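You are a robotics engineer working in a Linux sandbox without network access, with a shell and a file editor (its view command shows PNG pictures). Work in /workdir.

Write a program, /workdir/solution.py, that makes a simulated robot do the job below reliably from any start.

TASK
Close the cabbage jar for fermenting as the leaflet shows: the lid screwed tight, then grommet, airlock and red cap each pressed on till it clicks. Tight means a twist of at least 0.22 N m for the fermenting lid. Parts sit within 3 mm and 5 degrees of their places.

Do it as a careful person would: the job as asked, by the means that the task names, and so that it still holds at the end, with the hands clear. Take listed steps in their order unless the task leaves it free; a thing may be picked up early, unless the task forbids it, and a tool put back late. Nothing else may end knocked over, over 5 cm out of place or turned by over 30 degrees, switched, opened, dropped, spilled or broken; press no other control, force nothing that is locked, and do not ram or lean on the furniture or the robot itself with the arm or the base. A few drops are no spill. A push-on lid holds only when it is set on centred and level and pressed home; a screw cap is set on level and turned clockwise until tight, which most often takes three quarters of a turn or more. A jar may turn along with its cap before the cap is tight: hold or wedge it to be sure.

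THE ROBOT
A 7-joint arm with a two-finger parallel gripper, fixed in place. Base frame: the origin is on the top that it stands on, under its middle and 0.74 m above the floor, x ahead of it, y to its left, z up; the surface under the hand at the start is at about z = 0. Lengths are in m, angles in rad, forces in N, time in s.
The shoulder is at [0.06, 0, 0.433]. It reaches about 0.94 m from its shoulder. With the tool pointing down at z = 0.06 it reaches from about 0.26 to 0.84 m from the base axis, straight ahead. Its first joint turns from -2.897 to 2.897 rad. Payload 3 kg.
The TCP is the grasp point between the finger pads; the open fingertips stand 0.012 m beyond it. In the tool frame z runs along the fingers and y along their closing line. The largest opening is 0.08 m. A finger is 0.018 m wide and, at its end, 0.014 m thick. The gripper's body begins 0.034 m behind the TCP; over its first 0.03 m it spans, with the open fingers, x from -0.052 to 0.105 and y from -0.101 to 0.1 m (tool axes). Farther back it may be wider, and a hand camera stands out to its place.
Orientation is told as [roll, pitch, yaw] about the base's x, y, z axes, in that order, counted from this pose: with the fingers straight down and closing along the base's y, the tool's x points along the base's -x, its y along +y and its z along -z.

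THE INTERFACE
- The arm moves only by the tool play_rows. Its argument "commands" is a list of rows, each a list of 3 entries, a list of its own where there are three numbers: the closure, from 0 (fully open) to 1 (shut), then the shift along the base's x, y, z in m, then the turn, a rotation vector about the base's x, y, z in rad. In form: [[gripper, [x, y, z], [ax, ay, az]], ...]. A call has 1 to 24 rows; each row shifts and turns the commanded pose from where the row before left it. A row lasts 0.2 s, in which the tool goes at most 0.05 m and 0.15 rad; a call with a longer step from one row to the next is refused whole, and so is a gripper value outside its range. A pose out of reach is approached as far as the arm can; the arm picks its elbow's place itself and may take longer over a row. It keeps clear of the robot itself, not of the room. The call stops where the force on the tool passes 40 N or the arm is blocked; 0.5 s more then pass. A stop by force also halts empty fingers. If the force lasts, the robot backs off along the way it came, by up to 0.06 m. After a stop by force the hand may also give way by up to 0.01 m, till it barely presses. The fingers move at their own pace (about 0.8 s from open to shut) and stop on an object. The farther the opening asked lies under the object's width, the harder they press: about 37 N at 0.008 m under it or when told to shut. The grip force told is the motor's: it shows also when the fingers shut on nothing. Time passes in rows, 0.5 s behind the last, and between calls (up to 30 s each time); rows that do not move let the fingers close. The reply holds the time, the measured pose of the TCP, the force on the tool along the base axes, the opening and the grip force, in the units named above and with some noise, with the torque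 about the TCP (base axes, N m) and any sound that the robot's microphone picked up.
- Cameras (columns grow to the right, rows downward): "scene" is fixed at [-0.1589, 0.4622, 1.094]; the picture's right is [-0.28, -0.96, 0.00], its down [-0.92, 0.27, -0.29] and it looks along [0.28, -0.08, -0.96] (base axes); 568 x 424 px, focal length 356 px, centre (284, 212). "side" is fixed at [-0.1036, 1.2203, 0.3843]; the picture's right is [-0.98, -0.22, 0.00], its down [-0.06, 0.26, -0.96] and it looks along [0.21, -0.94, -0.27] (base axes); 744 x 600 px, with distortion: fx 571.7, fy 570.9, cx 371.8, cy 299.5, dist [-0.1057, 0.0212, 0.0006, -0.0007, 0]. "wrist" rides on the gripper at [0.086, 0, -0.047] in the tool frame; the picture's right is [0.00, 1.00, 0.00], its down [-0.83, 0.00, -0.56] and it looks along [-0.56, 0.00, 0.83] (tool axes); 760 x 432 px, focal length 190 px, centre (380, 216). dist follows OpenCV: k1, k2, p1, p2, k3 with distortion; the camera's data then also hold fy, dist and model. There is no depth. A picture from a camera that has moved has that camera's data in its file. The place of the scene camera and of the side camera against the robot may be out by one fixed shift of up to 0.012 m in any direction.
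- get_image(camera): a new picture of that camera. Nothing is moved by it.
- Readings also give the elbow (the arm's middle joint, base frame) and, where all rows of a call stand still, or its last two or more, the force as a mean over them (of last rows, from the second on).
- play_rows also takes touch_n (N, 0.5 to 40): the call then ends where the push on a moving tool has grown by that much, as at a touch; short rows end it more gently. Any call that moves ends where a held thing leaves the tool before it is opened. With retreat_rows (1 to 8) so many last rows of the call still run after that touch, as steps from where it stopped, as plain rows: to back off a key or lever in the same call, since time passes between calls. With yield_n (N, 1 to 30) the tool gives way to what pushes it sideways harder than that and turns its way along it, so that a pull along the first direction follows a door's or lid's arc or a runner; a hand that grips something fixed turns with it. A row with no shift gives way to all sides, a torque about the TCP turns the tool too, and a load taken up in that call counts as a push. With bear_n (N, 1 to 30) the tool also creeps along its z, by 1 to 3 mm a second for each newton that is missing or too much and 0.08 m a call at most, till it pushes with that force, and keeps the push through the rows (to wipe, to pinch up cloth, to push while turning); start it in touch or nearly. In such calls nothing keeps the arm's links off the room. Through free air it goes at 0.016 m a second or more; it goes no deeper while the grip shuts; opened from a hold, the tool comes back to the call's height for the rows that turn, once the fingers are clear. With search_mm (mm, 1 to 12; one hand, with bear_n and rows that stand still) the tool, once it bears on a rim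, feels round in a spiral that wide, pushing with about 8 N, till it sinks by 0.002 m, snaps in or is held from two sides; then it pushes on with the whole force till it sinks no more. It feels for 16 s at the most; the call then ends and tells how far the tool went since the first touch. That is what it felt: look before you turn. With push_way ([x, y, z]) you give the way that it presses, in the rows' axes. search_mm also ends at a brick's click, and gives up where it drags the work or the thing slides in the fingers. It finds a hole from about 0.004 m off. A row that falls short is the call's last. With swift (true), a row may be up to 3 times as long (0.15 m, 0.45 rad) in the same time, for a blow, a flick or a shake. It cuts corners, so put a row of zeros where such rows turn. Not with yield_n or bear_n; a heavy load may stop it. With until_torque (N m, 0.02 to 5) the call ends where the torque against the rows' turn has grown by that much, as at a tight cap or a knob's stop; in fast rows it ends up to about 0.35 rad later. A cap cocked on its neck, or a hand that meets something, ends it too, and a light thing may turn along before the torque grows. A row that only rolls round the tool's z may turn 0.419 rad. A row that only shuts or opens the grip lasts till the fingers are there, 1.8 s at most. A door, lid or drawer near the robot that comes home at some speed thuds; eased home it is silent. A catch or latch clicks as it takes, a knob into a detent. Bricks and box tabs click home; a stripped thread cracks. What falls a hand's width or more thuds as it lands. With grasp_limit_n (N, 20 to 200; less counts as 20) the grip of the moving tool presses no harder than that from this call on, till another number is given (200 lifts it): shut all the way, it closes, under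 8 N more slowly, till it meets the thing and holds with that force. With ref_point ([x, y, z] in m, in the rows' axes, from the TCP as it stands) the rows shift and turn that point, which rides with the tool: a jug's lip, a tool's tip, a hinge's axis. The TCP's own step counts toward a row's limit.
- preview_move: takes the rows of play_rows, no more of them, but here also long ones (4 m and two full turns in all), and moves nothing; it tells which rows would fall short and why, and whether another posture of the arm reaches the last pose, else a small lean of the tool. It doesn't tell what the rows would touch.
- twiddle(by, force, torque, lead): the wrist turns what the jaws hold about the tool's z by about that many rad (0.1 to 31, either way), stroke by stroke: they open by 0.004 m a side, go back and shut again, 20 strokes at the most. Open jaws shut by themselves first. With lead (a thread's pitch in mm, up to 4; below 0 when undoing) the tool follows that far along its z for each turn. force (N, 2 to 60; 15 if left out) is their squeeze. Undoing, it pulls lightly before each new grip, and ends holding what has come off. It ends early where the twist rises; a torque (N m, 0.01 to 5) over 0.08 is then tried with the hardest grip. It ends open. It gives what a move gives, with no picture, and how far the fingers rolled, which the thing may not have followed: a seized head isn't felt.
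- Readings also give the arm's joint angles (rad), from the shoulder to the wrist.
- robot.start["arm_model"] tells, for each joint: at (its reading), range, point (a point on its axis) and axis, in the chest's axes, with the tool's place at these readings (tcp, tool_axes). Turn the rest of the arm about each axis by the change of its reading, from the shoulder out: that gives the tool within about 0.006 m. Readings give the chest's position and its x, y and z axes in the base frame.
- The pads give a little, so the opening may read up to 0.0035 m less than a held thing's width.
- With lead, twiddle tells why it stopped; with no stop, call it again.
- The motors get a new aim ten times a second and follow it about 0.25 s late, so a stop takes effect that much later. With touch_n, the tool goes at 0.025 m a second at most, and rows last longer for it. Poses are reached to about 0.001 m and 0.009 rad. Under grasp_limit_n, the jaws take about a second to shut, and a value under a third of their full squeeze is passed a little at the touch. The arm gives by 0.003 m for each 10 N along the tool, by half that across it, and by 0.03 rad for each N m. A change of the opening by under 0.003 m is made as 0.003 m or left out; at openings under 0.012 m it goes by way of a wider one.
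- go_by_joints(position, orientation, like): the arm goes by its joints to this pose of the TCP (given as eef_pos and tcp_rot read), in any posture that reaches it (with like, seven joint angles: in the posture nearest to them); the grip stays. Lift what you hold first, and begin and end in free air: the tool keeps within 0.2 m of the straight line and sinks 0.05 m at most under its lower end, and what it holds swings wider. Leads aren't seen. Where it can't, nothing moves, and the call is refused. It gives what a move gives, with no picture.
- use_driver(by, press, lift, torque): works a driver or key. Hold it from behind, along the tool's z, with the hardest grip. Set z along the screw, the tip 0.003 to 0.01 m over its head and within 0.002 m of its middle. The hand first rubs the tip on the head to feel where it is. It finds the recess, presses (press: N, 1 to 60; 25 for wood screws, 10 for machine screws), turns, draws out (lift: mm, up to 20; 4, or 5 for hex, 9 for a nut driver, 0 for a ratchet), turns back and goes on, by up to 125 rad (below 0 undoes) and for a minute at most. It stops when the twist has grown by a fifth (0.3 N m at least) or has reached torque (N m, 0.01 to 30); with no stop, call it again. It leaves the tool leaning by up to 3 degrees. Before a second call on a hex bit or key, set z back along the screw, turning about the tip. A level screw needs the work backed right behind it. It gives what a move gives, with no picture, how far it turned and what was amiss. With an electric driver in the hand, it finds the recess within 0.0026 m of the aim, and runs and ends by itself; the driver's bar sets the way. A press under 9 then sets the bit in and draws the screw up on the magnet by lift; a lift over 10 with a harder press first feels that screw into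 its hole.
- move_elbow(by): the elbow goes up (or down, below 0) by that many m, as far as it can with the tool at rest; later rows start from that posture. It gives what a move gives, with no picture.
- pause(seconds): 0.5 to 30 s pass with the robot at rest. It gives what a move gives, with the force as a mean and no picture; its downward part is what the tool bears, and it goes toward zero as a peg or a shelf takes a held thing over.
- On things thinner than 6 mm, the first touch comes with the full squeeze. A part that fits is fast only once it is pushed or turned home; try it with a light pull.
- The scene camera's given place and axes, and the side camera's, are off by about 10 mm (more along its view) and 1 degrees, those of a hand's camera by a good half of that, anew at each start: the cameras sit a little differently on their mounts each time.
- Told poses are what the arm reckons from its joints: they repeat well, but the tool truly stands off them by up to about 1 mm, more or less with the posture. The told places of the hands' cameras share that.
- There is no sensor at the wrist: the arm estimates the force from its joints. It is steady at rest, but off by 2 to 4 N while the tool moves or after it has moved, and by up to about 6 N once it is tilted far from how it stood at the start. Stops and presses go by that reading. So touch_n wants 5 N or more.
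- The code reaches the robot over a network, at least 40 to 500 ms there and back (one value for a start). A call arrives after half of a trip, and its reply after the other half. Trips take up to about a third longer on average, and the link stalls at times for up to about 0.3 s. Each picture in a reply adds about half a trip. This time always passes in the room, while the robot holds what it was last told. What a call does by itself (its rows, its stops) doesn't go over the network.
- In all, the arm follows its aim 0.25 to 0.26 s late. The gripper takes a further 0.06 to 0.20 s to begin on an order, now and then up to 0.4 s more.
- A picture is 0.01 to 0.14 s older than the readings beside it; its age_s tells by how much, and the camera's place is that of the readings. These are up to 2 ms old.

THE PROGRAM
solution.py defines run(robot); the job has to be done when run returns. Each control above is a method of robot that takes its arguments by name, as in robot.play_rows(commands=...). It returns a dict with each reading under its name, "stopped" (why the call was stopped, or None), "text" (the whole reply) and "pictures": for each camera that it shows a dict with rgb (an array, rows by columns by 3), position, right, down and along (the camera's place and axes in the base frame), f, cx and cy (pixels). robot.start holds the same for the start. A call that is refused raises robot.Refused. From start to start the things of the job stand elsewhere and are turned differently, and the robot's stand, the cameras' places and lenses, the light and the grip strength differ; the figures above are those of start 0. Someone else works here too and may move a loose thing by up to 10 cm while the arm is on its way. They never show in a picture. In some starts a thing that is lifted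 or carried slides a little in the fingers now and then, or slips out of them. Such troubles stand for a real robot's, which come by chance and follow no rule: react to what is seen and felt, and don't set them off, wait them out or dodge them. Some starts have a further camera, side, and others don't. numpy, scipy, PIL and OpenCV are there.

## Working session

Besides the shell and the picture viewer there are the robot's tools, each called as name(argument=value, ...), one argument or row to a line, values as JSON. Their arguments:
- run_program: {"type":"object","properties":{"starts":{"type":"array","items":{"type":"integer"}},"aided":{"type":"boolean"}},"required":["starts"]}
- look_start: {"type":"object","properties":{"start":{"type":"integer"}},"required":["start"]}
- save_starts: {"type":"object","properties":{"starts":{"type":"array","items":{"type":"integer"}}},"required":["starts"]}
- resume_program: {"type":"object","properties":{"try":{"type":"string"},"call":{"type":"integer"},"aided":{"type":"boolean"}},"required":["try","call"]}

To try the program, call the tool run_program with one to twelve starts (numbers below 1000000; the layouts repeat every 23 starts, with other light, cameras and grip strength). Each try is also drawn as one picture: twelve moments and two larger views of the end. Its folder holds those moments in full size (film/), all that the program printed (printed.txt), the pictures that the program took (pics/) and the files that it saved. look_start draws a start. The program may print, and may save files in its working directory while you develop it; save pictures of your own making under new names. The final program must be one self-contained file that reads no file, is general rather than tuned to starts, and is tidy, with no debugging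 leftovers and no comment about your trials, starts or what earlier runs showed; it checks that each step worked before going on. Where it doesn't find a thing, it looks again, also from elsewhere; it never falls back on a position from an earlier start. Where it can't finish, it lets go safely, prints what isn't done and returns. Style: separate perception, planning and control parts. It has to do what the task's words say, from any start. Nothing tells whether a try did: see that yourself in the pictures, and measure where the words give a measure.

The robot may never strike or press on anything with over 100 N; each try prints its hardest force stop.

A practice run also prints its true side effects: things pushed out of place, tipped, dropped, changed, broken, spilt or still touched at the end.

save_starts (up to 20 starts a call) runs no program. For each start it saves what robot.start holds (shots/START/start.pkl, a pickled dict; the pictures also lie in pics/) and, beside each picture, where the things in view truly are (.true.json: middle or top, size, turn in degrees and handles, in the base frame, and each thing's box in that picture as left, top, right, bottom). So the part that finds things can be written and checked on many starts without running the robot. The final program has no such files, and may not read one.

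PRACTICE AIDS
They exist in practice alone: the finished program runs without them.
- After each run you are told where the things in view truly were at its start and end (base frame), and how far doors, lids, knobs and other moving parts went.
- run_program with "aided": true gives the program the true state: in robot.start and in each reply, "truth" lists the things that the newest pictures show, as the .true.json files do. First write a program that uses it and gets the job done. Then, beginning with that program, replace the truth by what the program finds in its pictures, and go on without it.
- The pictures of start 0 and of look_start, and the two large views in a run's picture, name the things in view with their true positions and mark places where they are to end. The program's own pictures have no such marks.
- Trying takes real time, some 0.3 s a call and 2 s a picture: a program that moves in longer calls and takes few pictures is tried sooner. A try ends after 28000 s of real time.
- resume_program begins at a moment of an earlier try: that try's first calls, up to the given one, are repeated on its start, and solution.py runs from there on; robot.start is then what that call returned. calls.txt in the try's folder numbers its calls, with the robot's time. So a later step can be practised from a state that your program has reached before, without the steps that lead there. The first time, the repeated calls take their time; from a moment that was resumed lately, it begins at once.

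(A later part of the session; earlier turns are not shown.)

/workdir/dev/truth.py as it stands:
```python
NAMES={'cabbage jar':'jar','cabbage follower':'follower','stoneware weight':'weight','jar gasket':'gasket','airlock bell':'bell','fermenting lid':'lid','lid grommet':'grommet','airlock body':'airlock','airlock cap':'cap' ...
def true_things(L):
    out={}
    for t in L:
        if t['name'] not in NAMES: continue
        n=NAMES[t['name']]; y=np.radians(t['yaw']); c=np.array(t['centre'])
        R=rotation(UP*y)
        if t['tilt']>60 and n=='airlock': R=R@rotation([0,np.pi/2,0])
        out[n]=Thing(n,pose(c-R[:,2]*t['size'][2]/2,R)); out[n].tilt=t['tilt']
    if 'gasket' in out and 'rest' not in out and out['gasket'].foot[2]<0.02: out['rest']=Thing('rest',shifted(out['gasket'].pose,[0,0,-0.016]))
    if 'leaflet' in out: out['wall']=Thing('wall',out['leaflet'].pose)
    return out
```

```bash
cd /workdir; ls src dev; wc -l src/*; cat src/e_job.py
```

```text
dev:
base.py
cal
cal0.py
cal1.py
cal2.py
d6.npy
e1.py
e2.py
ev.py
ev1.py
f2.py
f3.py
f4.py
f5.py
feas.py
hand.py
leaf.png
lib.py
log.py
m0.png
m1.png
m2.png
m3.png
mk.sh
mont.py
o1.txt
o2.txt
ov.py
par.sh
ph.py
ph2.py
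pics.sh
plate.py
press.py
probe_a.py
probe_cap.py
probe_drop.py
probe_fall.py
probe_g.py
probe_hop.py
probe_miss.py
probe_pop.py
probe_pry.py
probe_pull.py
probe_screw.py
probe_search.py
probe_tw.py
prof.py
prof2.py
room.py
show.py
show_log.sh
src_029
sub.py
sum.py
summ.py
sv.py
t1.py
t2.py
t3.py
t4.py
t5.py
t6.py
t7.py
t8.py
t9.py
t_flip.py
t_kin.py
t_w.py
truth.py
v.png
v1.png
v2.png

src:
a_geometry.py
a_world.py
b1_view.py
b2_find.py
b3_fit.py
b4_scene.py
c_kin.py
c_plan.py
c_tasks.py
c_views.py
d_arm.py
e_job.py
   97 src/a_geometry.py
  118 src/a_world.py
  120 src/b1_view.py
   92 src/b2_find.py
  147 src/b3_fit.py
  238 src/b4_scene.py
  110 src/c_kin.py
  185 src/c_plan.py
  215 src/c_tasks.py
   44 src/c_views.py
  162 src/d_arm.py
  453 src/e_job.py
 1981 total
# =============================================================================
# The job
# =============================================================================

class Workplace:
    """The arm, its camera and what they have found on the table."""

    def __init__(self, robot):
        self.arm = Arm(robot)
        self.camera = Camera(robot.start["pictures"]["wrist"], self.arm.tool)
        self.things = {}
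        self.planner = Planner(Kinematics(robot.start), self.things)
        self.known_table = []
        self.held = None

    @property
    def load(self):
        """The held part where it is now."""
        return Thing(self.held.name, self.arm.tool @ self.held.pose)

    def hold(self, thing):
        """Books a part as held where it is now."""
        self.held = Thing(thing.name, inverse(self.arm.tool) @ thing.pose)

    def present_hold(self):
        return Hold(inverse(self.held.pose), self.arm.opening)

    def release(self):
        """Books the held part as resting where it is now."""
        if self.held:
            self.things[self.held.name], self.held = self.load, None

    def go(self, moves):
        """Travels to the entry of the best move that the arm agrees to, and returns that move."""
        for variant, index in enumerate((0, 1, 3, 7, 15, 31) if moves else ()):
            move = moves[index % len(moves)]
            if self.held is None:
                self.arm.open_to(move.opening)
            path = self.planner.route(self.arm.joints, move.entry_joints, self.arm.opening, self.held, variant % 3)
            if path and all(self._follow(posture) for posture in path):
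                self.arm.settle(move.entry, within=0.001)
                return move
        raise Setback("the arm finds no way there")

    def _follow(self, posture):
        hops = int(np.ceil(np.abs(posture - self.arm.joints).max() - 0.003))
        return all(self.arm.swing(joints, self.planner.arm.forward(joints)[0])
                   for joints in np.linspace(self.arm.joints, posture, hops + 1)[1:])

    def look(self):
        return View(self.camera, self.arm.picture(), self.arm.opening)

    def look_from(self, stations):
        """A view from each station that the arm gets to."""
        views = []
        for moves in stations:
            with suppress(Setback):
                self.go(moves)
                views.append(self.look())
        if not views:
            raise Setback("the arm gets to no place to look from")
        return views

    def look_at(self, point, height, yaws):
        return self.look_from(plan_close_views(self.planner, point, height, yaws, 0.08))

    def around(self, *names):
        """What may hide the named things from the camera."""
        things = list(self.things.values()) + ([self.load] if self.held else [])
        return [thing for thing in things if thing.name not in names + ("wall",)]

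    def survey(self):
        """Finds everything on the table, looking from further places until nothing is missing."""
        views = self.look_from(plan_panorama(self.planner, bearing_of(self.arm.tool[:3, 3]), 0.08))
        self.things.update(sketch_table(views))
        feet = [thing.foot for thing in self.things.values() if thing.name in TUBES]
        bearing = bearing_of(np.mean(feet, axis=0)) if feet else 0.0
        for aside in (0, -0.6, 0.6):
            views += self.look_from(plan_overview(self.planner, bearing + aside, 0.08))
            if calibrate(views):
                found = read_table(views)
                self.things.clear()
                self.things.update(found)
                if found.keys() >= LOOKS.keys():
                    break
        if "jar" not in self.things or self.things["jar"].doubt:
            raise Setback("the jar is not found")
        self.known_table = [thing.foot for thing in self.things.values() if thing.name != "wall"]


class Job:
    """Puts the parts on the jar one by one, and retries a step that went wrong."""

    ATTEMPTS = 8

    def __init__(self, robot):
        self.place = Workplace(robot)
        self.arm, self.things, self.planner = self.place.arm, self.place.things, self.place.planner
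        self.done = []
        self.pick = None    # the move with which the held part was taken
        self.rested = None  # the held part as it rested then
        self.taken = None   # the held part as it sat in the hand at first
        self.patience = 0   # how many more setbacks its hold is worth
        self.pad_offsets = [0.0]  # where along the closing line hard parts were seen to be centred

    def assemble(self, name):
        """Brings one part to its place and makes it fast."""
        for attempt in range(self.ATTEMPTS):
            try:
                if attempt:
                    self.recover(name)
                if not self.is_in_place(name):
                    self.fetch(name)
                    self.set_on_jar(name)
                    self.inspect(name)
                if name == "lid":
                    self.screw_lid()
                foot = self.things["follower" if name in INSIDE else "jar"].foot
                self.things[name] = Thing(name, pose([*foot[:2], SEAT[name]]))
                self.press_home(name)
                self.done.append(name)
                return
            except Setback as setback:
                print(f"{name}: {setback}")
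        raise Setback(f"the {name} did not get to its place")

    def is_in_place(self, name):
        """Whether a part was last seen level and centred on the jar, and low enough."""
        thing = self.things.get(name)
        return bool(thing) and is_down(thing) and distance_aside(thing, place_on_jar(self.things, name, 0)) < 0.006

    # --- taking a part ---

    def fetch(self, name):
        """Gets a part into the hand in a hold that suits the jar, by way of a free spot if need be."""
        for detours in range(3):
            if self.place.held:
                return
            if name not in self.things:
                raise Setback("it is not in sight")
            grips, direct = plan_grips(self.planner, self.things[name], fetched=detours > 0)
            self.patience = 1 if direct else 0
            self.take(name, grips)
            if not direct:
                self.set_down()
                self.find_again(name, self.things[name].middle)
        if not self.place.held:
            raise Setback("no hold on it suits the jar")

    def take(self, name, grips):
        """Grips a part and lifts it."""
        self.pick = move = self.place.go(grips)
        grip = inverse(self.things[name].pose) @ move.tool
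        goal = self.confirm_rest(name).pose @ grip @ pose([0, -np.median(self.pad_offsets), 0])
        self.arm.settle(shifted(goal, UP * move.rise), within=0.001)
        if self.arm.line(goal, step=0.004, touch_n=8):
            self.planner.bumps.append(goal)
            raise Setback("the hand met something on its way down")
        self.arm.settle(goal)
        self.arm.grip(move.hold.width, HANDLING[name].squeeze)
        self.place.hold(squared_up(self.things.pop(name), self.arm.tool))
        self.rested, self.taken = self.place.load, self.place.held
        self.check_hold(self.place.look(), freedom_at_rest(self.rested) / 3)
        self.rested = self.place.load
        if name in ("follower", "weight", "lid"):
            self.pad_offsets.append(self.place.held.foot[1])
        for goal in plan_lift(self.planner, self.arm.tool, self.arm.opening, self.place.held):
            if self.arm.line(goal, step=0.005):
                raise Setback("it does not come up")

    def confirm_rest(self, name):
        """Measures anew where a part rests, which must be about where it was seen last."""
        view, before, others = self.place.look(), self.things[name], self.place.around(name)
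        if is_measurable(view, before, others):
            thing, confirmed = best_fit([view], rivals_of(before), freedom_at_rest(before), others, 0.005)
            if confirmed < 0.3 or np.linalg.norm(thing.middle - before.middle) > 0.008:
                raise Setback("it is not where it was")
            self.things[name] = thing
        return self.things[name]

    def check_hold(self, view, freedom=None):
        """Measures how the held part sits between the fingers."""
        tool = self.arm.tool
        load = as_gripped(self.place.load, tool, self.arm.opening)
        others = self.place.around(load.name)
        if not self.arm.grips(HANDLING[load.name].width):
            raise Setback("it is not in the hand")
        if not is_measurable(view, load, others):
            return
        freedom = freedom_in_hand(tool, load) if freedom is None else freedom
        seen, confirmed = best_fit([view], [load], freedom, others, 0.006)
        if confirmed < 0.5:
            starts = [load, replace(load, pose=tool @ self.taken.pose)] + rivals_in_hand(tool, load)
            seen, confirmed = best_fit([view], starts, freedom, others, 0.006)
        if confirmed < 0.25:
            raise Setback("it is not seen between the fingers")
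        self.place.hold(seen)

    def set_down(self):
        """Sets the held part down as it rested before: on a free spot, or else where it came from."""
        hold = self.place.present_hold()
        move = self.place.go(plan_set_down(self.planner, self.rested, hold, self.place.known_table) or [self.pick])
        with suppress(Setback):
            self.check_hold(self.place.look())
        slid = move.tool @ (inverse(hold.tool) - self.place.held.pose)
        self.arm.feel_down(shifted(move.tool, UP * (slid[2, 3] - 0.002)))
        self.let_go(move.rise)

    def let_go(self, rise):
        self.place.release()
        self.arm.open_to(self.arm.opening + NARROW_SPARE)
        self.arm.lift(rise)

    # --- putting it on the jar ---

    def set_on_jar(self, name):
        """Carries the held part over its place, aims it by sight, lowers it and lets go."""
        for _ in range(3):
            move = self.place.go(plan_settings(self.planner, name, {self.place.present_hold(): 0.0}))
            self.sight(name)
            if tilt_of(self.place.load.pose) < 0.07:
                break
        self.arm.settle(self.aim(name, HANDLING[name].let_go + move.rise), within=0.001)
        if self.arm.line(self.aim(name, hover_height(name)), step=0.003, touch_n=7):
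            raise Setback("it met something above the jar")
        self.sight(name)
        if HANDLING[name].fall:
            self.lower_over_rim(name)
        else:
            self.lower_to_rest(name)
        self.let_go(move.rise)

    def lower_to_rest(self, name):
        """Lowers the held part by touch; if it meets a rim, a light push and then a search guide it in."""
        level = HANDLING[name].rest
        self.arm.settle(self.aim(name, hover_height(name)))
        if not self.arm.feel_down(self.aim(name, level - 0.006)):
            raise Setback("it found nothing to rest on")
        for search in ({}, {"search_mm": 4}):
            if self.place.load.foot[2] > level + 0.004:
                self.arm.hold(5, bear_n=7, push_way=[0, 0, -1], **search)
        if self.place.load.foot[2] > level + 0.004:
            raise Setback("it caught on an edge")

    def lower_over_rim(self, name):
        """Lowers the held part to where it is let go; if it meets a rim, it tries again a little to one side."""
        level = HANDLING[name].let_go
        for aside in [np.zeros(3), *circle(0.0015, 0, 6)]:
            self.arm.settle(shifted(self.aim(name, hover_height(name)), aside))
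            touched = self.arm.feel_down(shifted(self.aim(name, level), aside))
            if not touched or self.place.load.foot[2] < level + 0.002:
                return
            self.arm.lift(0.005)
        raise Setback("it caught on an edge")

    def sight(self, name):
        """Measures the held part and the jar under it in one picture."""
        view = self.place.look()
        self.check_hold(view)
        self.confirm_stack([view], name)

    def confirm_stack(self, views, name):
        """Measures anew where the jar stands, by the topmost things on it that fit tightly."""
        stack = stacked_before(name)
        marks = ["airlock"] if "airlock" in stack else [mark for mark in ("lid", "grommet") if mark in stack] or ["jar"]
        fitted, confirmed = fit(views, [self.things[mark] for mark in marks], SLIDING / 4,
                                self.place.around(*marks), 0.003, jointly=True)
        shift = fitted[0].foot - self.things[marks[0]].foot
        if np.fmax.reduce(confirmed) < 0.2 or np.linalg.norm(shift) > 0.006:
            raise Setback("the jar is not where it was")
        self.shift_stack(name, shift)

    def shift_stack(self, name, shift):
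        """Books the jar and all that is on it before the named part as shifted over the table."""
        for below in stacked_before(name):
            self.things[below] = Thing(below, shifted(self.things[below].pose, shift * (1, 1, 0)))

    def aim(self, name, height):
        """The tool pose, next to the present one, that has the held part upright over its place."""
        load = self.place.load
        levelled = turn_onto(load.axis, UP) if tilt_of(load.pose) > 0.025 else np.eye(3)
        target = pose(place_on_jar(self.things, name, height).foot, levelled @ load.pose[:3, :3])
        return target @ inverse(self.place.held.pose)

    def inspect(self, name):
        """Checks that a part that was let go has come to rest in its place."""
        self.find_on_jar(self.look_at_jar(name), name)
        if not self.is_in_place(name):
            raise Setback("it does not sit right")

    def look_at_jar(self, name):
        height = max(HANDLING[name].rest + length_of(name), 0.15) + 0.06
        return self.place.look_at(self.things["jar"].foot, height, (-60, 60))

    def find_on_jar(self, views, name):
        """Finds a part about its place on the jar; a lid that is down hides the jar, and so tells where that is."""
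        self.things.pop(name, None)
        thing = find_near(views, place_on_jar(self.things, name, HANDLING[name].rest), self.place.around(name))
        if thing:
            self.things[name] = right_way_round(views, thing) if name in HOLLOW and not is_down(thing) else thing
            if name == "lid" and is_down(thing):
                self.shift_stack(name, thing.foot - self.things["jar"].foot)

    # --- making it fast ---

    def screw_lid(self):
        """Turns the lid until the twist has risen twice, and feels whether it has gone all the way down."""
        handling = HANDLING["lid"]
        move = self.place.go(plan_over(self.planner, self.things["lid"], handling.tips, handling.width + SPARE))
        tight = 0
        for turns in range(7):
            if not self.arm.feel_down(shifted(self.arm.tool, UP * (move.tool[2, 3] - 0.014 - self.arm.tool[2, 3]))):
                raise Setback("the fingers do not find it")
            foot = self.arm.tool[2, 3] - FINGERTIP - TUBES["lid"][0][3]
            self.arm.lift(0.003)
            if tight == 2 or turns == 6:
                break
            tight = tight + 1 if self.arm.twist(2 * np.pi) else 0
        if tight < 2:
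            raise Setback("it does not get tight")
        if foot > SEAT["lid"] + 0.004:
            self.arm.twist(-2 * np.pi)
            raise Setback("it has stopped too high")
        self.arm.lift(0.03)

    def press_home(self, name):
        """Presses on the topmost push fit until each one so far has clicked in and none has come out again."""
        fits = [part for part in stacked_before(name) + [name] if part in PRESSED]
        for attempt in range(4):
            if self.arm.catches >= len(fits):
                return
            top = self.things[fits[-1]]
            if attempt:
                self.reseat(top)
            move = self.place.go(plan_over(self.planner, top, length_of(top.name), PRESSED[top.name]))
            self.arm.settle(shifted(move.tool, UP * 0.012))
            touched = self.arm.feel_down(shifted(move.tool, -UP * 0.004))
            if self.arm.tool[2, 3] > move.tool[2, 3] + 0.006:
                raise Setback("it stands too high")
            if touched and self.arm.catches < len(fits):
                self.arm.press(30)
            self.arm.lift(0.03)
        if self.arm.catches < len(fits):
            raise Setback("it did not click")

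    def reseat(self, thing):
        """Lifts a part a little and sets it back, so that a catch that has come out can take again."""
        handling = HANDLING[thing.name]
        move = self.place.go(plan_over(self.planner, thing, handling.tips + 0.002, handling.width + NARROW_SPARE))
        if self.arm.line(move.tool, step=0.003, touch_n=7):
            raise Setback("the hand met something on its way down")
        self.arm.grip(handling.width, handling.squeeze)
        self.arm.line(shifted(self.arm.tool, UP * 0.005), step=0.001)
        self.arm.feel_down(shifted(move.tool, UP * 0.001))
        self.let_go(move.rise)

    # --- after a setback ---

    def recover(self, name):
        """Draws the hand back and finds the jar and the part anew; a part that troubles twice is taken anew."""
        self.draw_back()
        self.patience -= 1
        if self.place.held and self.patience < 0:
            self.set_down()
        near = self.things[name].middle if name in self.things else self.arm.tool[:3, 3]
        at_jar = np.linalg.norm((near - self.things["jar"].foot)[:2]) < 0.09
        views = self.find_jar_again(name) if at_jar else []
        if not self.place.held:
            self.things.pop(name, None)
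            if at_jar:
                self.find_on_jar(views, name)
            if name not in self.things:
                self.find_again(name, near)

    def draw_back(self):
        """Frees an empty hand, or keeps hold of a part, and rises."""
        if self.place.held and not self.arm.grips(HANDLING[self.place.held.name].width):
            self.place.release()
        if not self.place.held:
            self.arm.open_to(self.arm.opening + NARROW_SPARE)
        self.arm.lift(np.clip(0.36 - self.arm.tool[2, 3], 0, 0.05))

    def find_jar_again(self, name):
        """Finds the jar by the plainest thing on it, wherever it has been pushed; returns the views."""
        views = self.look_at_jar(name)
        with suppress(Setback):
            self.confirm_stack(views, name)
            return views
        stack = stacked_before(name) + [name] * (self.place.held is None)
        foot, others = self.things["jar"].foot, self.place.around(*stack)
        for mark in [mark for mark in ("lid", "gasket", "weight", "jar") if mark in stack]:
            stance = [pose(UP * SEAT.get(mark, 0))], SLIDING_AND_SINKING
            found = find(views, mark, Grid(foot, 0.2, 0.003), others, [stance])
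            if found:
                self.shift_stack(name, found.foot - foot)
                break
        return views

    def find_again(self, name, near):
        """Looks for a part from above and then from close by, first around a point and then wherever it may be."""
        self.things.pop(name, None)
        for spot in self.likely_spots(name, near):
            with suppress(Setback):
                views = self.place.look_at(spot, max(spot[2] + 0.1, 0.22), (-80, 0, 80))
                rough = find_fallen(views, name, Grid(spot, 0.17, 0.002), self.things.values())
                if rough:
                    self.things[name] = rough
                    self.look_closer(rough)
            if name in self.things:
                return

    def look_closer(self, rough):
        """Measures a part from close by, and finds out which way round a cap or bell is."""
        name = rough.name
        stations = plan_close_views(self.planner, rough.middle, rough.middle[2] + radius_of(name) + 0.05,
                                    (-80, 0, 80), 0.08)
        if name in HOLLOW and abs(rough.axis[2]) < 0.7:
            stations.append(plan_end_view(self.planner, rough, 0.08))
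        views = self.place.look_from(stations)
        grid = Grid(rough.middle, length_of(name) + radius_of(name) + 0.02, 0.001)
        thing = find_fallen(views, name, grid, self.things.values()) or rough
        self.things[name] = right_way_round(views, thing) if name in HOLLOW else thing

    def likely_spots(self, name, near):
        yield near
        views = self.place.look_from(plan_panorama(self.planner, bearing_of(near), 0.08))
        for thing, _ in locate(views, name, stances_of(name)[-1 if name == "gasket" else 0][0], WHOLE_TABLE,
                               self.place.around(), 3):
            yield thing.middle

    def withdraw(self):
        """Leaves the hand empty and clear of everything."""
        with suppress(Setback):
            self.draw_back()
            if self.place.held:
                self.set_down()
        with suppress(Setback):
            if self.place.held:
                self.arm.feel_down(shifted(self.arm.tool, -UP * self.arm.tool[2, 3]))
                self.let_go(PICK_RISE)
            self.place.go(plan_view(self.planner, bearing_of(self.arm.tool[:3, 3]), 0.4, 0.38, 0, 0, 0.08))


def run(robot):
    job = Job(robot)
    try:
        job.place.survey()
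        for name in ORDER:
            job.assemble(name)
        print("The jar is closed.")
    except Setback as setback:
        print(f"Stopped: {setback}. Not done: {', '.join(name for name in ORDER if name not in job.done)}.")
    job.withdraw()
```

```bash
cd /workdir; cat src/d_arm.py
```

```text
# =============================================================================
# Control
# =============================================================================

class Setback(Exception):
    """A step did not go as planned; the job looks again and retries it."""


class Arm:
    """Moves the robot and keeps its newest readings."""

    FULL_OPENING = 0.08
    STILL = np.zeros(3), np.zeros(3)

    def __init__(self, robot):
        self.robot = robot
        self.reply = robot.start
        self.closure = 1 - self.opening / self.FULL_OPENING
        self.catches = 0  # push fits heard to snap in, less those heard to pop out

    @property
    def tool(self):
        return pose(self.reply["eef_pos"], Rotation.from_euler("xyz", self.reply["tcp_rot"]).as_matrix() @ TOOL_DOWN)

    @property
    def joints(self):
        return np.array(self.reply["joint angles"])

    @property
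    def opening(self):
        return self.reply["gripper_width"]

    @property
    def force(self):
        return np.array(self.reply.get("mean force", self.reply["contact_force"]))

    def _listen(self, reply):
        heard = str(reply.get("heard", ""))
        self.catches += heard.count("snap") + heard.count("click") - heard.count("pop")
        return reply

    def _order(self, control, **arguments):
        """Calls one of the robot's moving controls and tells why it was stopped, if it was."""
        try:
            return self._note(control(**arguments))
        except self.robot.Refused as refusal:
            raise Setback(f"the robot refused a move ({refusal})") from refusal

    def _note(self, reply):
        """Keeps a move's readings and tells why it was stopped, if it was."""
        self.reply = self._listen(reply)
        if "left the tool" in (reply["stopped"] or ""):
            raise Setback("it has slipped out of the fingers")
        return reply["stopped"]

    def picture(self):
        """A picture of the hand camera, taken at rest."""
        self.hold(2)
        return self._listen(self.robot.get_image(camera="wrist"))["pictures"]["wrist"]

    # --- moving ---

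    def play(self, steps, **options):
        """Plays (shift, turn) steps and tells why they were stopped, if they were."""
        rows = [[float(np.clip(self.closure, 0, 1)), list(map(float, shift)), list(map(float, turn))]
                for shift, turn in steps]
        for first in range(0, len(rows), 24):
            if self._order(self.robot.play_rows, commands=rows[first:first + 24], **options):
                break
        return self.reply["stopped"]

    def hold(self, rows=1, **options):
        return self.play([self.STILL] * rows, **options)

    def line(self, goal, step=0.01, **options):
        shift, turn = pose_gap(self.tool, goal)
        count = int(max(1, np.ceil(np.linalg.norm(shift) / step), np.ceil(np.linalg.norm(turn) / 0.08)))
        return self.play([(shift / count, turn / count)] * count, **options)

    def is_at(self, goal, within, turned):
        shift, turn = pose_gap(self.tool, goal)
        return np.linalg.norm(shift) < within and np.linalg.norm(turn) < turned

    def settle(self, goal, within=0.0004):
        """Small corrections until the tool stands at the goal."""
        for _ in range(4):
            if self.is_at(goal, within, 0.008):
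                return
            if self.line(goal, step=0.006):
                raise Setback("the hand met something")
        if not self.is_at(goal, 0.003, 0.05):
            raise Setback("the hand does not get there")

    def lift(self, height):
        return self.line(shifted(self.tool, UP * height), step=0.005)

    def feel_down(self, goal):
        """Down to a pose, or until the hand feels something; it goes gently over the last stretch."""
        if self.tool[2, 3] - goal[2, 3] > 0.014 and self.line(shifted(goal, UP * 0.010), step=0.003, touch_n=7):
            return True
        return bool(self.line(goal, step=0.001, touch_n=6))

    def swing(self, joints, tool):
        """Goes joint by joint to a posture with the tool at the given pose; tells whether the arm agreed."""
        angles = Rotation.from_matrix(tool[:3, :3] @ TOOL_DOWN).as_euler("xyz")
        try:
            reply = self.robot.go_by_joints(position=tool[:3, 3].tolist(), orientation=angles.tolist(),
                                            like=np.asarray(joints).tolist())
        except self.robot.Refused:
            return False
        if self._note(reply):
            raise Setback("the arm was stopped on its way")
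        return True

    # --- gripping, pressing and twisting ---

    def open_to(self, width):
        closure = 1 - np.clip(width, 0, self.FULL_OPENING) / self.FULL_OPENING
        if abs(closure - self.closure) > 0.01:
            self.closure = closure
            self.hold()

    def grips(self, width):
        """Whether the pads press on something of about this width."""
        return self.reply["finger_force"] > 1.5 and self.opening > 0.4 * width

    def grip(self, width, squeeze):
        """Shuts to a little under a width, and farther until the pads press."""
        first = min(width, self.opening) - squeeze
        for asked in first - 0.0035 * np.arange(6):
            with suppress(Setback):  # rubber that gives way is reported as lost
                self.open_to(asked)
                self.hold(2)
            if self.reply["finger_force"] > 3:
                break

    def press(self, most):
        """Presses down in small steps until something clicks or the push is at its most, and eases off.

        The arm tends outward under a push, so each step leads inward a little and yields to any side load.
        """
        way = 0.0008 * (-UP - 0.15 * unit(self.tool[:3, 3] * (1, 1, 0)))
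        self.hold(3)
        idle, catches, gone = self.force, self.catches, np.zeros(3)
        for _ in range(24):
            load = self.force - idle
            if self.catches != catches or load[2] > most:
                break
            step = way + 0.0001 * load * (1, 1, 0)
            if self.play([(step, np.zeros(3))] + [self.STILL] * 2):
                return
            gone += step
        for _ in range(2):
            self.play([(-gone / 6, np.zeros(3))] * 3)

    def twist(self, angle, torque=0.4):
        """Turns a screw cap clockwise, or back, stroke by stroke; tells whether the twist rose to the torque."""
        stopped = self._order(self.robot.twiddle, by=angle, force=15, torque=torque, lead=float(np.copysign(4, angle)))
        self.closure = 1 - self.opening / self.FULL_OPENING
        return "rose to the torque" in (stopped or "")
```

```bash
cd /workdir; cat src/a_world.py src/c_tasks.py
```

```text
# Round things as stacked tubes (inner radius, outer radius, bottom, top) along their own z.
TUBES = {
    "jar": [(0.060, 0.0625, 0, 0.150), (0.060, 0.072, 0.126, 0.131), (0, 0.060, 0, 0.092)],
    "follower": [(0, 0.0575, 0, 0.006), (0, 0.008, 0.006, 0.045)],
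    "weight": [(0.0088, 0.045, 0.002, 0.013), (0.0088, 0.0193, 0.013, 0.028)],
    "gasket": [(0.065, 0.072, 0.001, 0.0045)],
    "lid": [(0.0083, 0.0697, 0, 0.021), (0.0083, 0.0192, 0.021, 0.0372)],
    "grommet": [(0.005, 0.0078, 0.002, 0.011), (0.005, 0.0125, 0.011, 0.0178)],
    "airlock": [(0, 0.0047, 0, 0.018), (0, 0.0178, 0.018, 0.078)],
    "bell": [(0, 0.0103, 0.0005, 0.035)],
    "cap": [(0, 0.021, 0.001, 0.012)],
}
# Other things as boxes (lower corner, upper corner) in their own axes; the wall's are the leaflet's.
BOXES = {
    "block": [((-0.060, -0.025, 0), (0.060, 0.025, 0.024))],
    "rest": [((-0.085, -0.050, 0), (0.085, 0.050, 0.004)),
             ((-0.045, -0.070, 0), (-0.035, 0.070, 0.016)),
             ((0.035, -0.070, 0), (0.045, 0.070, 0.016))],
    "leaflet": [((-0.21, -0.0965, 0), (0.21, 0.0965, 0.265))],
    "wall": [((-3, 0.18, -1), (3, 1, 0.6))],
}
# The leaflet's face leans back from the front of its box to a ridge at this y.
LEAFLET_RIDGE = 0.056
# The robot's own stand: plate and foot, then pedestal, column and camera pole as (x, y, tube).
STAND_BOXES = [((-0.195, -0.120, 0.07), (0.146, 0.220, 0.10)), ((-0.095, -0.095, 0.10), (0.10, 0.095, 0.19))]
STAND_TUBES = [(0, 0, (0, 0.12, 0, 0.07)), (0.06, 0, (0, 0.075, 0.1, 0.38)), (-0.16, 0.19, (0, 0.045, 0.1, 1.3))]
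SHOULDER_RADIUS = 0.12
# A finger as boxes: half width, inner and outer face from the pad, and extent along the tool's z.
FINGER_BOXES = [(0.0095, -0.001, 0.0145, -0.010, 0.0125), (0.011, 0.002, 0.027, -0.034, -0.008)]

ORDER = ["follower", "weight", "gasket", "lid", "grommet", "airlock", "bell", "cap"]
# Height of each part's lower end over the table once it is in its place.
SEAT = {"follower": 0.092, "weight": 0.0975, "gasket": 0.130, "lid": 0.134,
        "grommet": 0.162, "airlock": 0.163, "bell": 0.190, "cap": 0.231}
INSIDE = ("follower", "weight")
HOLLOW = ("bell", "cap")
REST_HEIGHT = 0.016
BLOCK_HOLE_FLOOR = 0.006
FARTHEST, EASY_REACH = 1.05, 0.47


def length_of(name):
    return max(tube[3] for tube in TUBES[name])


def radius_of(name):
    return max(tube[1] for tube in TUBES[name])


@dataclass(eq=False)
class Thing:
    """A thing and where it is; its shape counts as wider by the doubt about that."""
    name: str
    pose: np.ndarray
    doubt: float = 0.0
    squash: np.ndarray = field(default_factory=lambda: np.eye(3))  # how a grip deforms it, in its own axes

    @property
    def foot(self):
        return self.pose[:3, 3]

    @property
    def axis(self):
        return self.pose[:3, 2]

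    @property
    def middle(self):
        return self.foot + (self.axis * length_of(self.name) / 2 if self.name in TUBES else 0)


def stands_upright(thing):
    return tilt_of(thing.pose) < 0.9


def distance_aside(a, b):
    return float(np.linalg.norm((a.middle - b.middle)[:2]))


def box_corners(box):
    return np.array(np.meshgrid(*np.transpose(box))).reshape(3, -1).T


def leaflet_face():
    (left, front, _), (right, _, top) = BOXES["leaflet"][0]
    return np.array([[left, front, 0], [right, front, 0], [right, LEAFLET_RIDGE, top], [left, LEAFLET_RIDGE, top]])


def tube_distance(points, tube):
    inner, outer, bottom, top = tube
    radius = np.hypot(points[..., 0], points[..., 1])
    across = np.maximum(radius - outer, inner - radius) if inner else radius - outer
    along = np.maximum(points[..., 2] - top, bottom - points[..., 2])
    return np.hypot(np.maximum(across, 0), np.maximum(along, 0)) + np.minimum(np.maximum(across, along), 0)


def box_distance(points, box):
    beyond = np.maximum(box[0] - points, points - box[1])
    return np.linalg.norm(np.maximum(beyond, 0), axis=-1) + np.minimum(beyond.max(-1), 0)


def thing_distance(points, thing):
    local = transform(inverse(thing.pose), points)
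    if thing.name in TUBES:
        distance = np.min([tube_distance(local, tube) for tube in TUBES[thing.name]], axis=0)
    else:
        distance = np.min([box_distance(local, box) for box in BOXES[thing.name]], axis=0)
    if thing.name == "leaflet":
        foot, _, _, ridge = leaflet_face()
        distance = np.maximum(distance, (local - foot) @ unit(np.cross([1, 0, 0], ridge - foot)))
    return distance - thing.doubt


def stand_distance(points):
    distances = [box_distance(points, box) for box in STAND_BOXES]
    distances += [tube_distance(points - [x, y, 0], tube) for x, y, tube in STAND_TUBES]
    return np.min(distances, axis=0)


@dataclass(frozen=True)
class Handling:
    """How a part is handled."""
    width: float      # across the grip
    squeeze: float    # how far the jaws are asked to go under that; soft and thin parts are held gently
    tips: float       # height of the fingertips over the part's lower end
    rest: float       # height of that end over the table on the jar, before it is screwed or pressed on
    fall: float = 0   # how far above that it is let go, where the fingers cannot follow it

    @property
    def let_go(self):
        return self.rest + self.fall


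HANDLING = {
    "follower": Handling(0.0155, 0.02, 0.025, 0.092),
    "weight": Handling(0.040, 0.02, 0.017, 0.0975),
    "gasket": Handling(0.007, 0.02, -0.005, 0.130, fall=0.028),
    "lid": Handling(0.038, 0.02, 0.025, 0.140),
    "grommet": Handling(0.025, 0.007, 0.009, 0.163),
    "airlock": Handling(0.036, 0.003, 0.056, 0.163),
    "bell": Handling(0.021, 0.003, 0.026, 0.190, fall=0.028),
    "cap": Handling(0.042, 0.003, 0.003, 0.233, fall=0.0025),
}
# The push fits, and the opening with which the fingertips press each of them home.
PRESSED = {"grommet": 0.012, "airlock": 0.022, "cap": 0.0}
GASKET_MIDLINE = 0.0685
FINGERTIP, HALF_FINGER = 0.012, 0.009
SPARE, NARROW_SPARE = 0.020, 0.012
PICK_RISE = 0.07
EASY_COST, DETOUR_COST = 2.0, 1.0


def leaning_tool(position, azimuth, lean=0.0):
    """The tool pointing down, its camera behind it when facing the azimuth; lean swings the fingers forward."""
    return pose(position, rotation(UP * azimuth) @ rotation([0, -lean, 0]) @ TOOL_DOWN)


@dataclass(eq=False)
class Hold:
    """A way to hold a part: the tool's pose in the part's axes and the width between the pads."""
    tool: np.ndarray
    width: float


def holds_from_above(thing, leans):
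    """Holds on an upright part by its sides, or on the gasket by its wall."""
    name, holds = thing.name, {}
    tips = max(HANDLING[name].tips, 0.001 - thing.foot[2])
    for lean in np.radians(leans):
        height = tips + 0.006 * np.cos(lean) + HALF_FINGER * abs(np.sin(lean))
        for side in (-GASKET_MIDLINE, GASKET_MIDLINE) if name == "gasket" else (0,):
            tool = leaning_tool([0, side, height], 0, lean) @ pose(UP * (0.006 - FINGERTIP))
            holds[Hold(tool, HANDLING[name].width)] = 2 * abs(lean)
    return holds


def holds_across(name, leans, shares, depth, skew=0.0):
    """Holds across a lying part, with the fingertips so deep beyond its axis."""
    width = HANDLING[name].width / np.cos(skew) + 2 * HALF_FINGER * abs(np.tan(skew))
    return {Hold(pose(UP * share * length_of(name), rotation([skew, 0, 0]))
                 @ leaning_tool((0, 0, 0), 0, side * lean) @ pose(UP * (depth - FINGERTIP)), width): 2 * abs(skew)
            for lean in np.radians(leans) for share in shares for side in (-1, 1)}


def holds_lengthwise():
    """Holds on the lying airlock by the two ends of its cup, above the stem."""
    _, _, bottom, top = TUBES["airlock"][1]
    return {Hold(pose([-0.020, 0, (bottom + top) / 2], [[0, 0, 1], [side, 0, 0], [0, side, 0]]), top - bottom): 0.5
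            for side in (-1, 1)}


def working_holds(thing):
    """Holds, each with a cost, that are exact enough to put a part on the jar."""
    if stands_upright(thing) or thing.name not in ("airlock", "bell"):
        return holds_from_above(thing, [0, -8, 8, -15, 15, -25, 25, -35, 35, -45, 45])
    depth = min(FINGERTIP, 0.6 * radius_of(thing.name))
    shares = [0.64, 0.74, 0.84] if thing.name == "airlock" else [1.0]
    return holds_across(thing.name, [40, 50, 60, 70, 80, 90], shares, depth)


def resting_pose(thing, hold):
    """How a fetched part is to rest over the origin: upright if it stood, else lying with the hand above it."""
    x, y, _ = hold.tool[:3, 2]
    return pose() if stands_upright(thing) else spun(lying(thing.name, 0), -np.arctan2(y, x))


def release_pose(thing, hold):
    """The cost and pose of letting a part go with the hand clear of the table: as it is to rest, raised or tipped."""
    options = []
    for tip in (0,) if stands_upright(thing) else (0, 0.1, 0.2, 0.3):
        tipped = pose(axes=rotation([0, tip, 0])) @ resting_pose(thing, hold)
        bottom, tool = min(hull_of(Thing(thing.name, tipped))[:, 2].min(), 0), tipped @ hold.tool
        depth = min(bottom, lowest_point(tool, finger_spheres(hold.width)[0]) - 0.001,
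                    lowest_point(tool, hand_spheres()) - 0.0025)
        options.append((3 * tip + 300 * (bottom - depth), shifted(tipped, -UP * depth)))
    return min(options, key=lambda option: option[0])


def fetching_holds(thing):
    """Holds, each with a cost, that only serve to fetch a part from an awkward place."""
    if stands_upright(thing):
        return holds_from_above(thing, range(-55, 56, 5))
    if tilt_of(thing.pose) > 2.1:
        return {hold: release_pose(thing, hold)[0] for hold in holds_across(thing.name, range(110, 166, 5), [0], 0.006)}
    holds = holds_lengthwise() if thing.name == "airlock" else {}
    for skew in np.radians([0, -15, 15, -30, 30]):
        holds |= holds_across(thing.name, [45, 60, 75, 90, 105, 120, 135], [0.45, 0.64, 0.82], 0.005, skew)
    return holds


def moves_with(holds, place, rise, spare=SPARE, roll=0.4):
    """Moves at which a held part has a given place, turned any way about its axis; the hand may roll so far."""
    moves = []
    for angle in np.radians(np.arange(0, 360, 10)):
        turned = spun(place, angle)
        for hold, cost in holds.items():
            tool = turned @ hold.tool
            if tool[2, 2] < 0.2 and abs(tool[2, 1]) < roll:
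                moves.append(Move(tool, min(hold.width + spare, 0.08), rise, cost + 3 * abs(tool[2, 1]), hold))
    return moves


def stacked_before(name):
    return ["jar"] + ORDER[:ORDER.index(name)]


def place_on_jar(things, name, height):
    """A part upright at a height over the jar; the weight goes by the follower's post."""
    x, y, _ = things["follower" if name == "weight" else "jar"].foot
    return Thing(name, pose([x, y, height]))


def is_down(thing):
    """Whether a part is level and as low as it gets when it rests in its place."""
    return tilt_of(thing.pose) < 0.14 and SEAT[thing.name] - 0.004 < thing.foot[2] < HANDLING[thing.name].rest + 0.004


def hover_height(name):
    """The height from which a held part is aimed a last time at its place on the jar."""
    top = max(SEAT.get(below, 0) + length_of(below) for below in stacked_before(name))
    return max(top + 0.008, HANDLING[name].let_go + 0.011)


def plan_settings(planner, name, holds):
    """Ranked moves that bring a held part to its place on the jar; the gasket, which may droop, comes in high."""
    placed = place_on_jar(planner.things, name, HANDLING[name].let_go)
    rise = hover_height(name) + (0.055 if name == "gasket" else 0.014) - placed.foot[2]
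    moves = moves_with(holds, placed.pose, rise, roll=0.7)
    return planner.supposing(placed).rank(moves, stacked_before(name) + [name])


def onward_costs(planner, thing):
    """What the setting on the jar costs with each working hold that allows one."""
    return {move.hold: move.cost for move in reversed(plan_settings(planner, thing.name, working_holds(thing)))}


def plan_grips(planner, thing, fetched):
    """Ranked grips on a part, and whether they lead straight to the jar rather than to a free spot."""
    direct = planner.rank(moves_with(onward_costs(planner, thing), thing.pose, PICK_RISE), [thing.name])
    if direct and (fetched or direct[0].cost < EASY_COST):
        return direct, True
    moves = moves_with(fetching_holds(thing), thing.pose, PICK_RISE, NARROW_SPARE)
    fetching = planner.rank(moves, [thing.name])
    if not fetching or fetching[0].cost > 2 * EASY_COST:
        fetching = planner.rank(moves, [thing.name], swing=True)
    if direct and (not fetching or direct[0].cost < fetching[0].cost + DETOUR_COST):
        return direct, True
    return fetching, False


def plan_lift(planner, tool, opening, held):
    """Tool poses that lift a part: straight up, or with a step aside where something overhangs it."""
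    def column(aside):
        return np.array([shifted(tool, aside + UP * rise) for rise in np.linspace(0.025, PICK_RISE, 7)])

    straight = column(0)
    if planner.carry_room(straight, opening, held).min() > 0.002:
        return [straight[-1]]
    best = max(map(column, circle(0.03, 0, 16)), key=lambda tools: planner.carry_room(tools, opening, held).min())
    return [straight[0], best[0], best[-1]]


def free_spots(planner, thing, known_table):
    """Roomy points in easy reach, between points that are known to be on the table."""
    outline = cv2.convexHull(np.array(known_table)[:, :2].astype(np.float32))
    points = Grid((0.3, 0), 0.6, 0.02).points(0).reshape(-1, 3)
    points = points[[cv2.pointPolygonTest(outline, (float(x), float(y)), False) > 0 for x, y, _ in points]]
    low = planner.distance(points + UP * 0.01) - np.hypot(*(hull_of(thing) - thing.middle)[:, :2].T).max()
    reach = np.linalg.norm((points - planner.arm.shoulder)[:, :2], axis=1)
    high = planner.distance(points + UP * 0.1)
    worth = np.minimum(low, 0.04) + np.minimum(high, 0.14) - 0.25 * np.abs(reach - EASY_REACH)
    spots = []
    for index in np.argsort(-worth):
        if low[index] > 0.012 and all(np.linalg.norm(points[index] - spot) > 0.06 for spot in spots):
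            spots.append(points[index])
    return spots[:8]


def plan_set_down(planner, thing, hold, known_table):
    """Ranked moves that set a fetched part down where it is easily taken anew."""
    rested = Thing(thing.name, resting_pose(thing, hold))
    onward, release, found = onward_costs(planner, rested), release_pose(thing, hold)[1], []
    for spot in free_spots(planner, rested, known_table):
        places = [pose(spot, rotation(UP * angle)) @ release for angle in np.radians(np.arange(0, 360, 20))]
        moves = [Move(place @ hold.tool, min(hold.width + NARROW_SPARE, 0.08), PICK_RISE) for place in places]
        for move in planner.rank(moves, [thing.name])[:3 if stands_upright(thing) else None]:
            there = Thing(thing.name, move.tool @ inverse(release @ hold.tool) @ rested.pose)
            regrips = planner.supposing(there).rank(moves_with(onward, there.pose, PICK_RISE), [thing.name])
            found.append(replace(move, cost=move.cost + (regrips[0].cost if regrips else 10 * EASY_COST)))
        if found and min(move.cost for move in found) < EASY_COST / 2:
            break
    return sorted(found, key=lambda move: move.cost)
```

```bash
cd /workdir; ls runs/062_start70 | head; grep -n "pop\|snap" runs/062_start70/printed.txt | cut -c1-260 | head -30; cat dev/log.py; cat dev/mk.sh
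```

```text
calls.txt
film
film.png
fits.pkl
pics
printed.txt
solution.py
state.pkl
114:   HEARD snap t 856.7 [0.383, 0.2526, 0.1916] [-2.0, -0.2, 21.4]
139:   HEARD snap t 1019.5 [0.3844, 0.2544, 0.2519] [-1.5, -1.3, 15.6]
163:   HEARD pop t 1145.7 [0.3853, 0.2539, 0.2492] [-1.6, -0.6, 0.5]
168:   HEARD snap t 1184.8 [0.3841, 0.2528, 0.256] [-0.1, 0.6, 10.4]
# ---- development logging ----
import pickle as _pickle
_T={}; _n=[0,0]; _rec=[]
def _log(*a): print(*a,flush=True)
def _pic(self):
    self.hold(2); o=self._listen(self.robot.get_image(camera='wrist')); _n[0]+=1; _T.clear()
    for t in o.get('truth',[]): _T[NAMES.get(t['name'])]=t
    if o.get('heard'): _log('   HEARD in picture',o['heard'])
    return o['pictures']['wrist']
Arm.picture=_pic
_no=Arm._note
def _note(self,r):
    _n[1]+=1
    if r.get('heard'): _log('   HEARD',r['heard'],'t',r['clock'],r['eef_pos'],r['contact_force'])
    if r['stopped']: _log('   stop t',r['clock'],r['eef_pos'],r['contact_force'],r['stopped'][:70])
    return _no(self,r)
Arm._note=_note
_sw=Arm.swing
def _swing(self,j,t):
    ok=_sw(self,j,t)
    if not ok: _log('   REFUSED',np.round(self.joints,2),np.round(j,2))
    elif np.abs(self.joints-j).max()>0.6: _log('   posture off',np.round(self.joints-j,2))
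    return ok
Arm.swing=_swing
def _err(t):
    u=_T.get(t.name)
    return 'tilt %.0f'%np.degrees(tilt_of(t.pose)) if not u else 'err %s tilt %.0f/%d'%(np.round((t.middle-u['centre'])*1000,1),np.degrees(tilt_of(t.pose)),u['tilt'])
def _trace(cls,name):
    g=getattr(cls,name)
    def w(self,*a):
        _log(name,*[x for x in a if isinstance(x,str)],'t',self.arm.reply['clock'],np.round(self.arm.tool[:3,3],4))
        return g(self,*a)
    setattr(cls,name,w)
for _k in ('take','set_down','let_go','set_on_jar','inspect','screw_lid','press_home','reseat','find_again','withdraw','recover','find_jar_again'): _trace(Job,_k)
_su=Workplace.survey
def _survey(self):
    _su(self); _log('survey',_n[0],'pics',np.round(self.camera.correction[:3,3]*1000,1),np.round(np.degrees(rotation_vector(self.camera.correction[:3,:3])),2),sorted(set(LOOKS)-set(self.things)))
    _n.append(1)
    _pickle.dump((self.camera.correction,{k:t.pose for k,t in self.things.items()}),open('state.pkl','wb'))
Workplace.survey=_survey
_fi=find
def find(views,name,*a,**k):
    on=len(_n)>2
    if on: _n.append(1)
    t=_fi(views,name,*a,**k)
    if on: _n.pop()
    if on or t is None: _log('  find',name,t and (np.round(t.middle,3),_err(t)))
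    return t
_ff=find_fallen
def find_fallen(views,name,*a):
    _n.append(1); t=_ff(views,name,*a); _n.pop()
    _log('  pic',_n[0],'fallen',name,t and (np.round(t.middle,3),_err(t)))
    return t
_rs=unevenness
def unevenness(v,t):
    c=_rs(v,t); _log('  pic',v.n,'rim %.2f'%c); return c
_rw=right_way_round
def right_way_round(v,t):
    t=_rw(v,t); _log('  right way',_err(t)); return t
_ts=shows_blue
def shows_blue(v,p):
    c=_ts(v,p); _log('  pic',_n[0],'blue at %.3f'%p[2],c); return c
_ho=Arm.hold
def _hold(self,rows=1,**o):
    r=_ho(self,rows,**o)
    if o: _log('   bear',o,self.reply['eef_pos'],self.reply['contact_force'])
    return r
Arm.hold=_hold
_lo=Workplace.look
def _look(self):
    v=_lo(self); v.n=_n[0]; return v
Workplace.look=_look
_fit=fit
def fit(views,things,freedom,others=(),reach=0.005,jointly=False,camera_freedom=NO_FREEDOM):
    out=_fit(views,things,freedom,others,reach,jointly,camera_freedom)
    if len(_n)==3:
        c=views[0].camera
        _rec.append(dict(views=[(v.n,v.opening) for v in views],things=[(t.name,t.pose) for t in things],others=[(t.name,t.pose) for t in others],freedom=freedom,reach=reach,jointly=jointly,truth=dict(_T),out=[t.pose for t in out[0]],conf=out[1]))
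        _pickle.dump((c.lens,c.told_mount,c.correction,_rec),open('fits.pkl','wb'))
        if jointly: _log('  pic',_n[0],'stack','+'.join(t.name for t in things),'conf',out[1].round(2),'moved',np.round((out[0][0].middle-things[0].middle)*1000,1),_err(out[0][0]))
    return out
_bf=best_fit
def best_fit(views,starts,freedom,others,reach,**k):
    t,c=_bf(views,starts,freedom,others,reach,**k)
    if len(_n)==3: _log('  pic',_n[0],'fit',t.name,len(starts),'conf %.2f'%c,'moved',np.round((t.middle-starts[0].middle)*1000,1),_err(t),'w %.4f'%views[0].opening)
    return t,c
_ex=Planner._explore
def _explore(self,*a):
    p=_ex(self,*a); _log('   RRT',p and [np.round(self.arm.forward(j)[0][:3,3],2).tolist() for j in p]); return p
Planner._explore=_explore
_pl=plan_lift
def plan_lift(*a):
    p=_pl(*a)
    if len(p)>1: _log('   ASIDE',np.round(p[1][:3,3]-p[0][:3,3],3))
    return p
_pr=Arm.press
def _press(self,most):
    pl=Arm.play; rows=[]; z=self.tool[2,3]; out=unit(self.tool[:3,3]*(1,1,0)); side=np.cross(UP,out)
    def play(s,steps,**o):
        r=pl(s,steps,**o); F=s.force; rows.append('%.1f(%+.0f,%+.0f,%.0f)'%((z-s.tool[2,3])*1000,F@out,F@side,F[2])); return r
    Arm.play=play
    try: _pr(self,most)
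    finally: Arm.play=pl; _log('   press',' '.join(rows),'catches',self.catches)
Arm.press=_press
_run=run
def run(robot):
    try: _run(robot)
    finally: print('pics',_n[0],'calls',_n[1]); print(' '*1900+'.')
#!/bin/bash
# "mk.sh" builds the plain program, "mk.sh log" adds development logging
cd /workdir
if [ "$1" = log ]; then cat src/*.py dev/truth.py dev/log.py $2 > solution.py; else cat src/*.py > solution.py; fi
python3 -c "import ast;ast.parse(open('solution.py').read())"; wc -l solution.py
```

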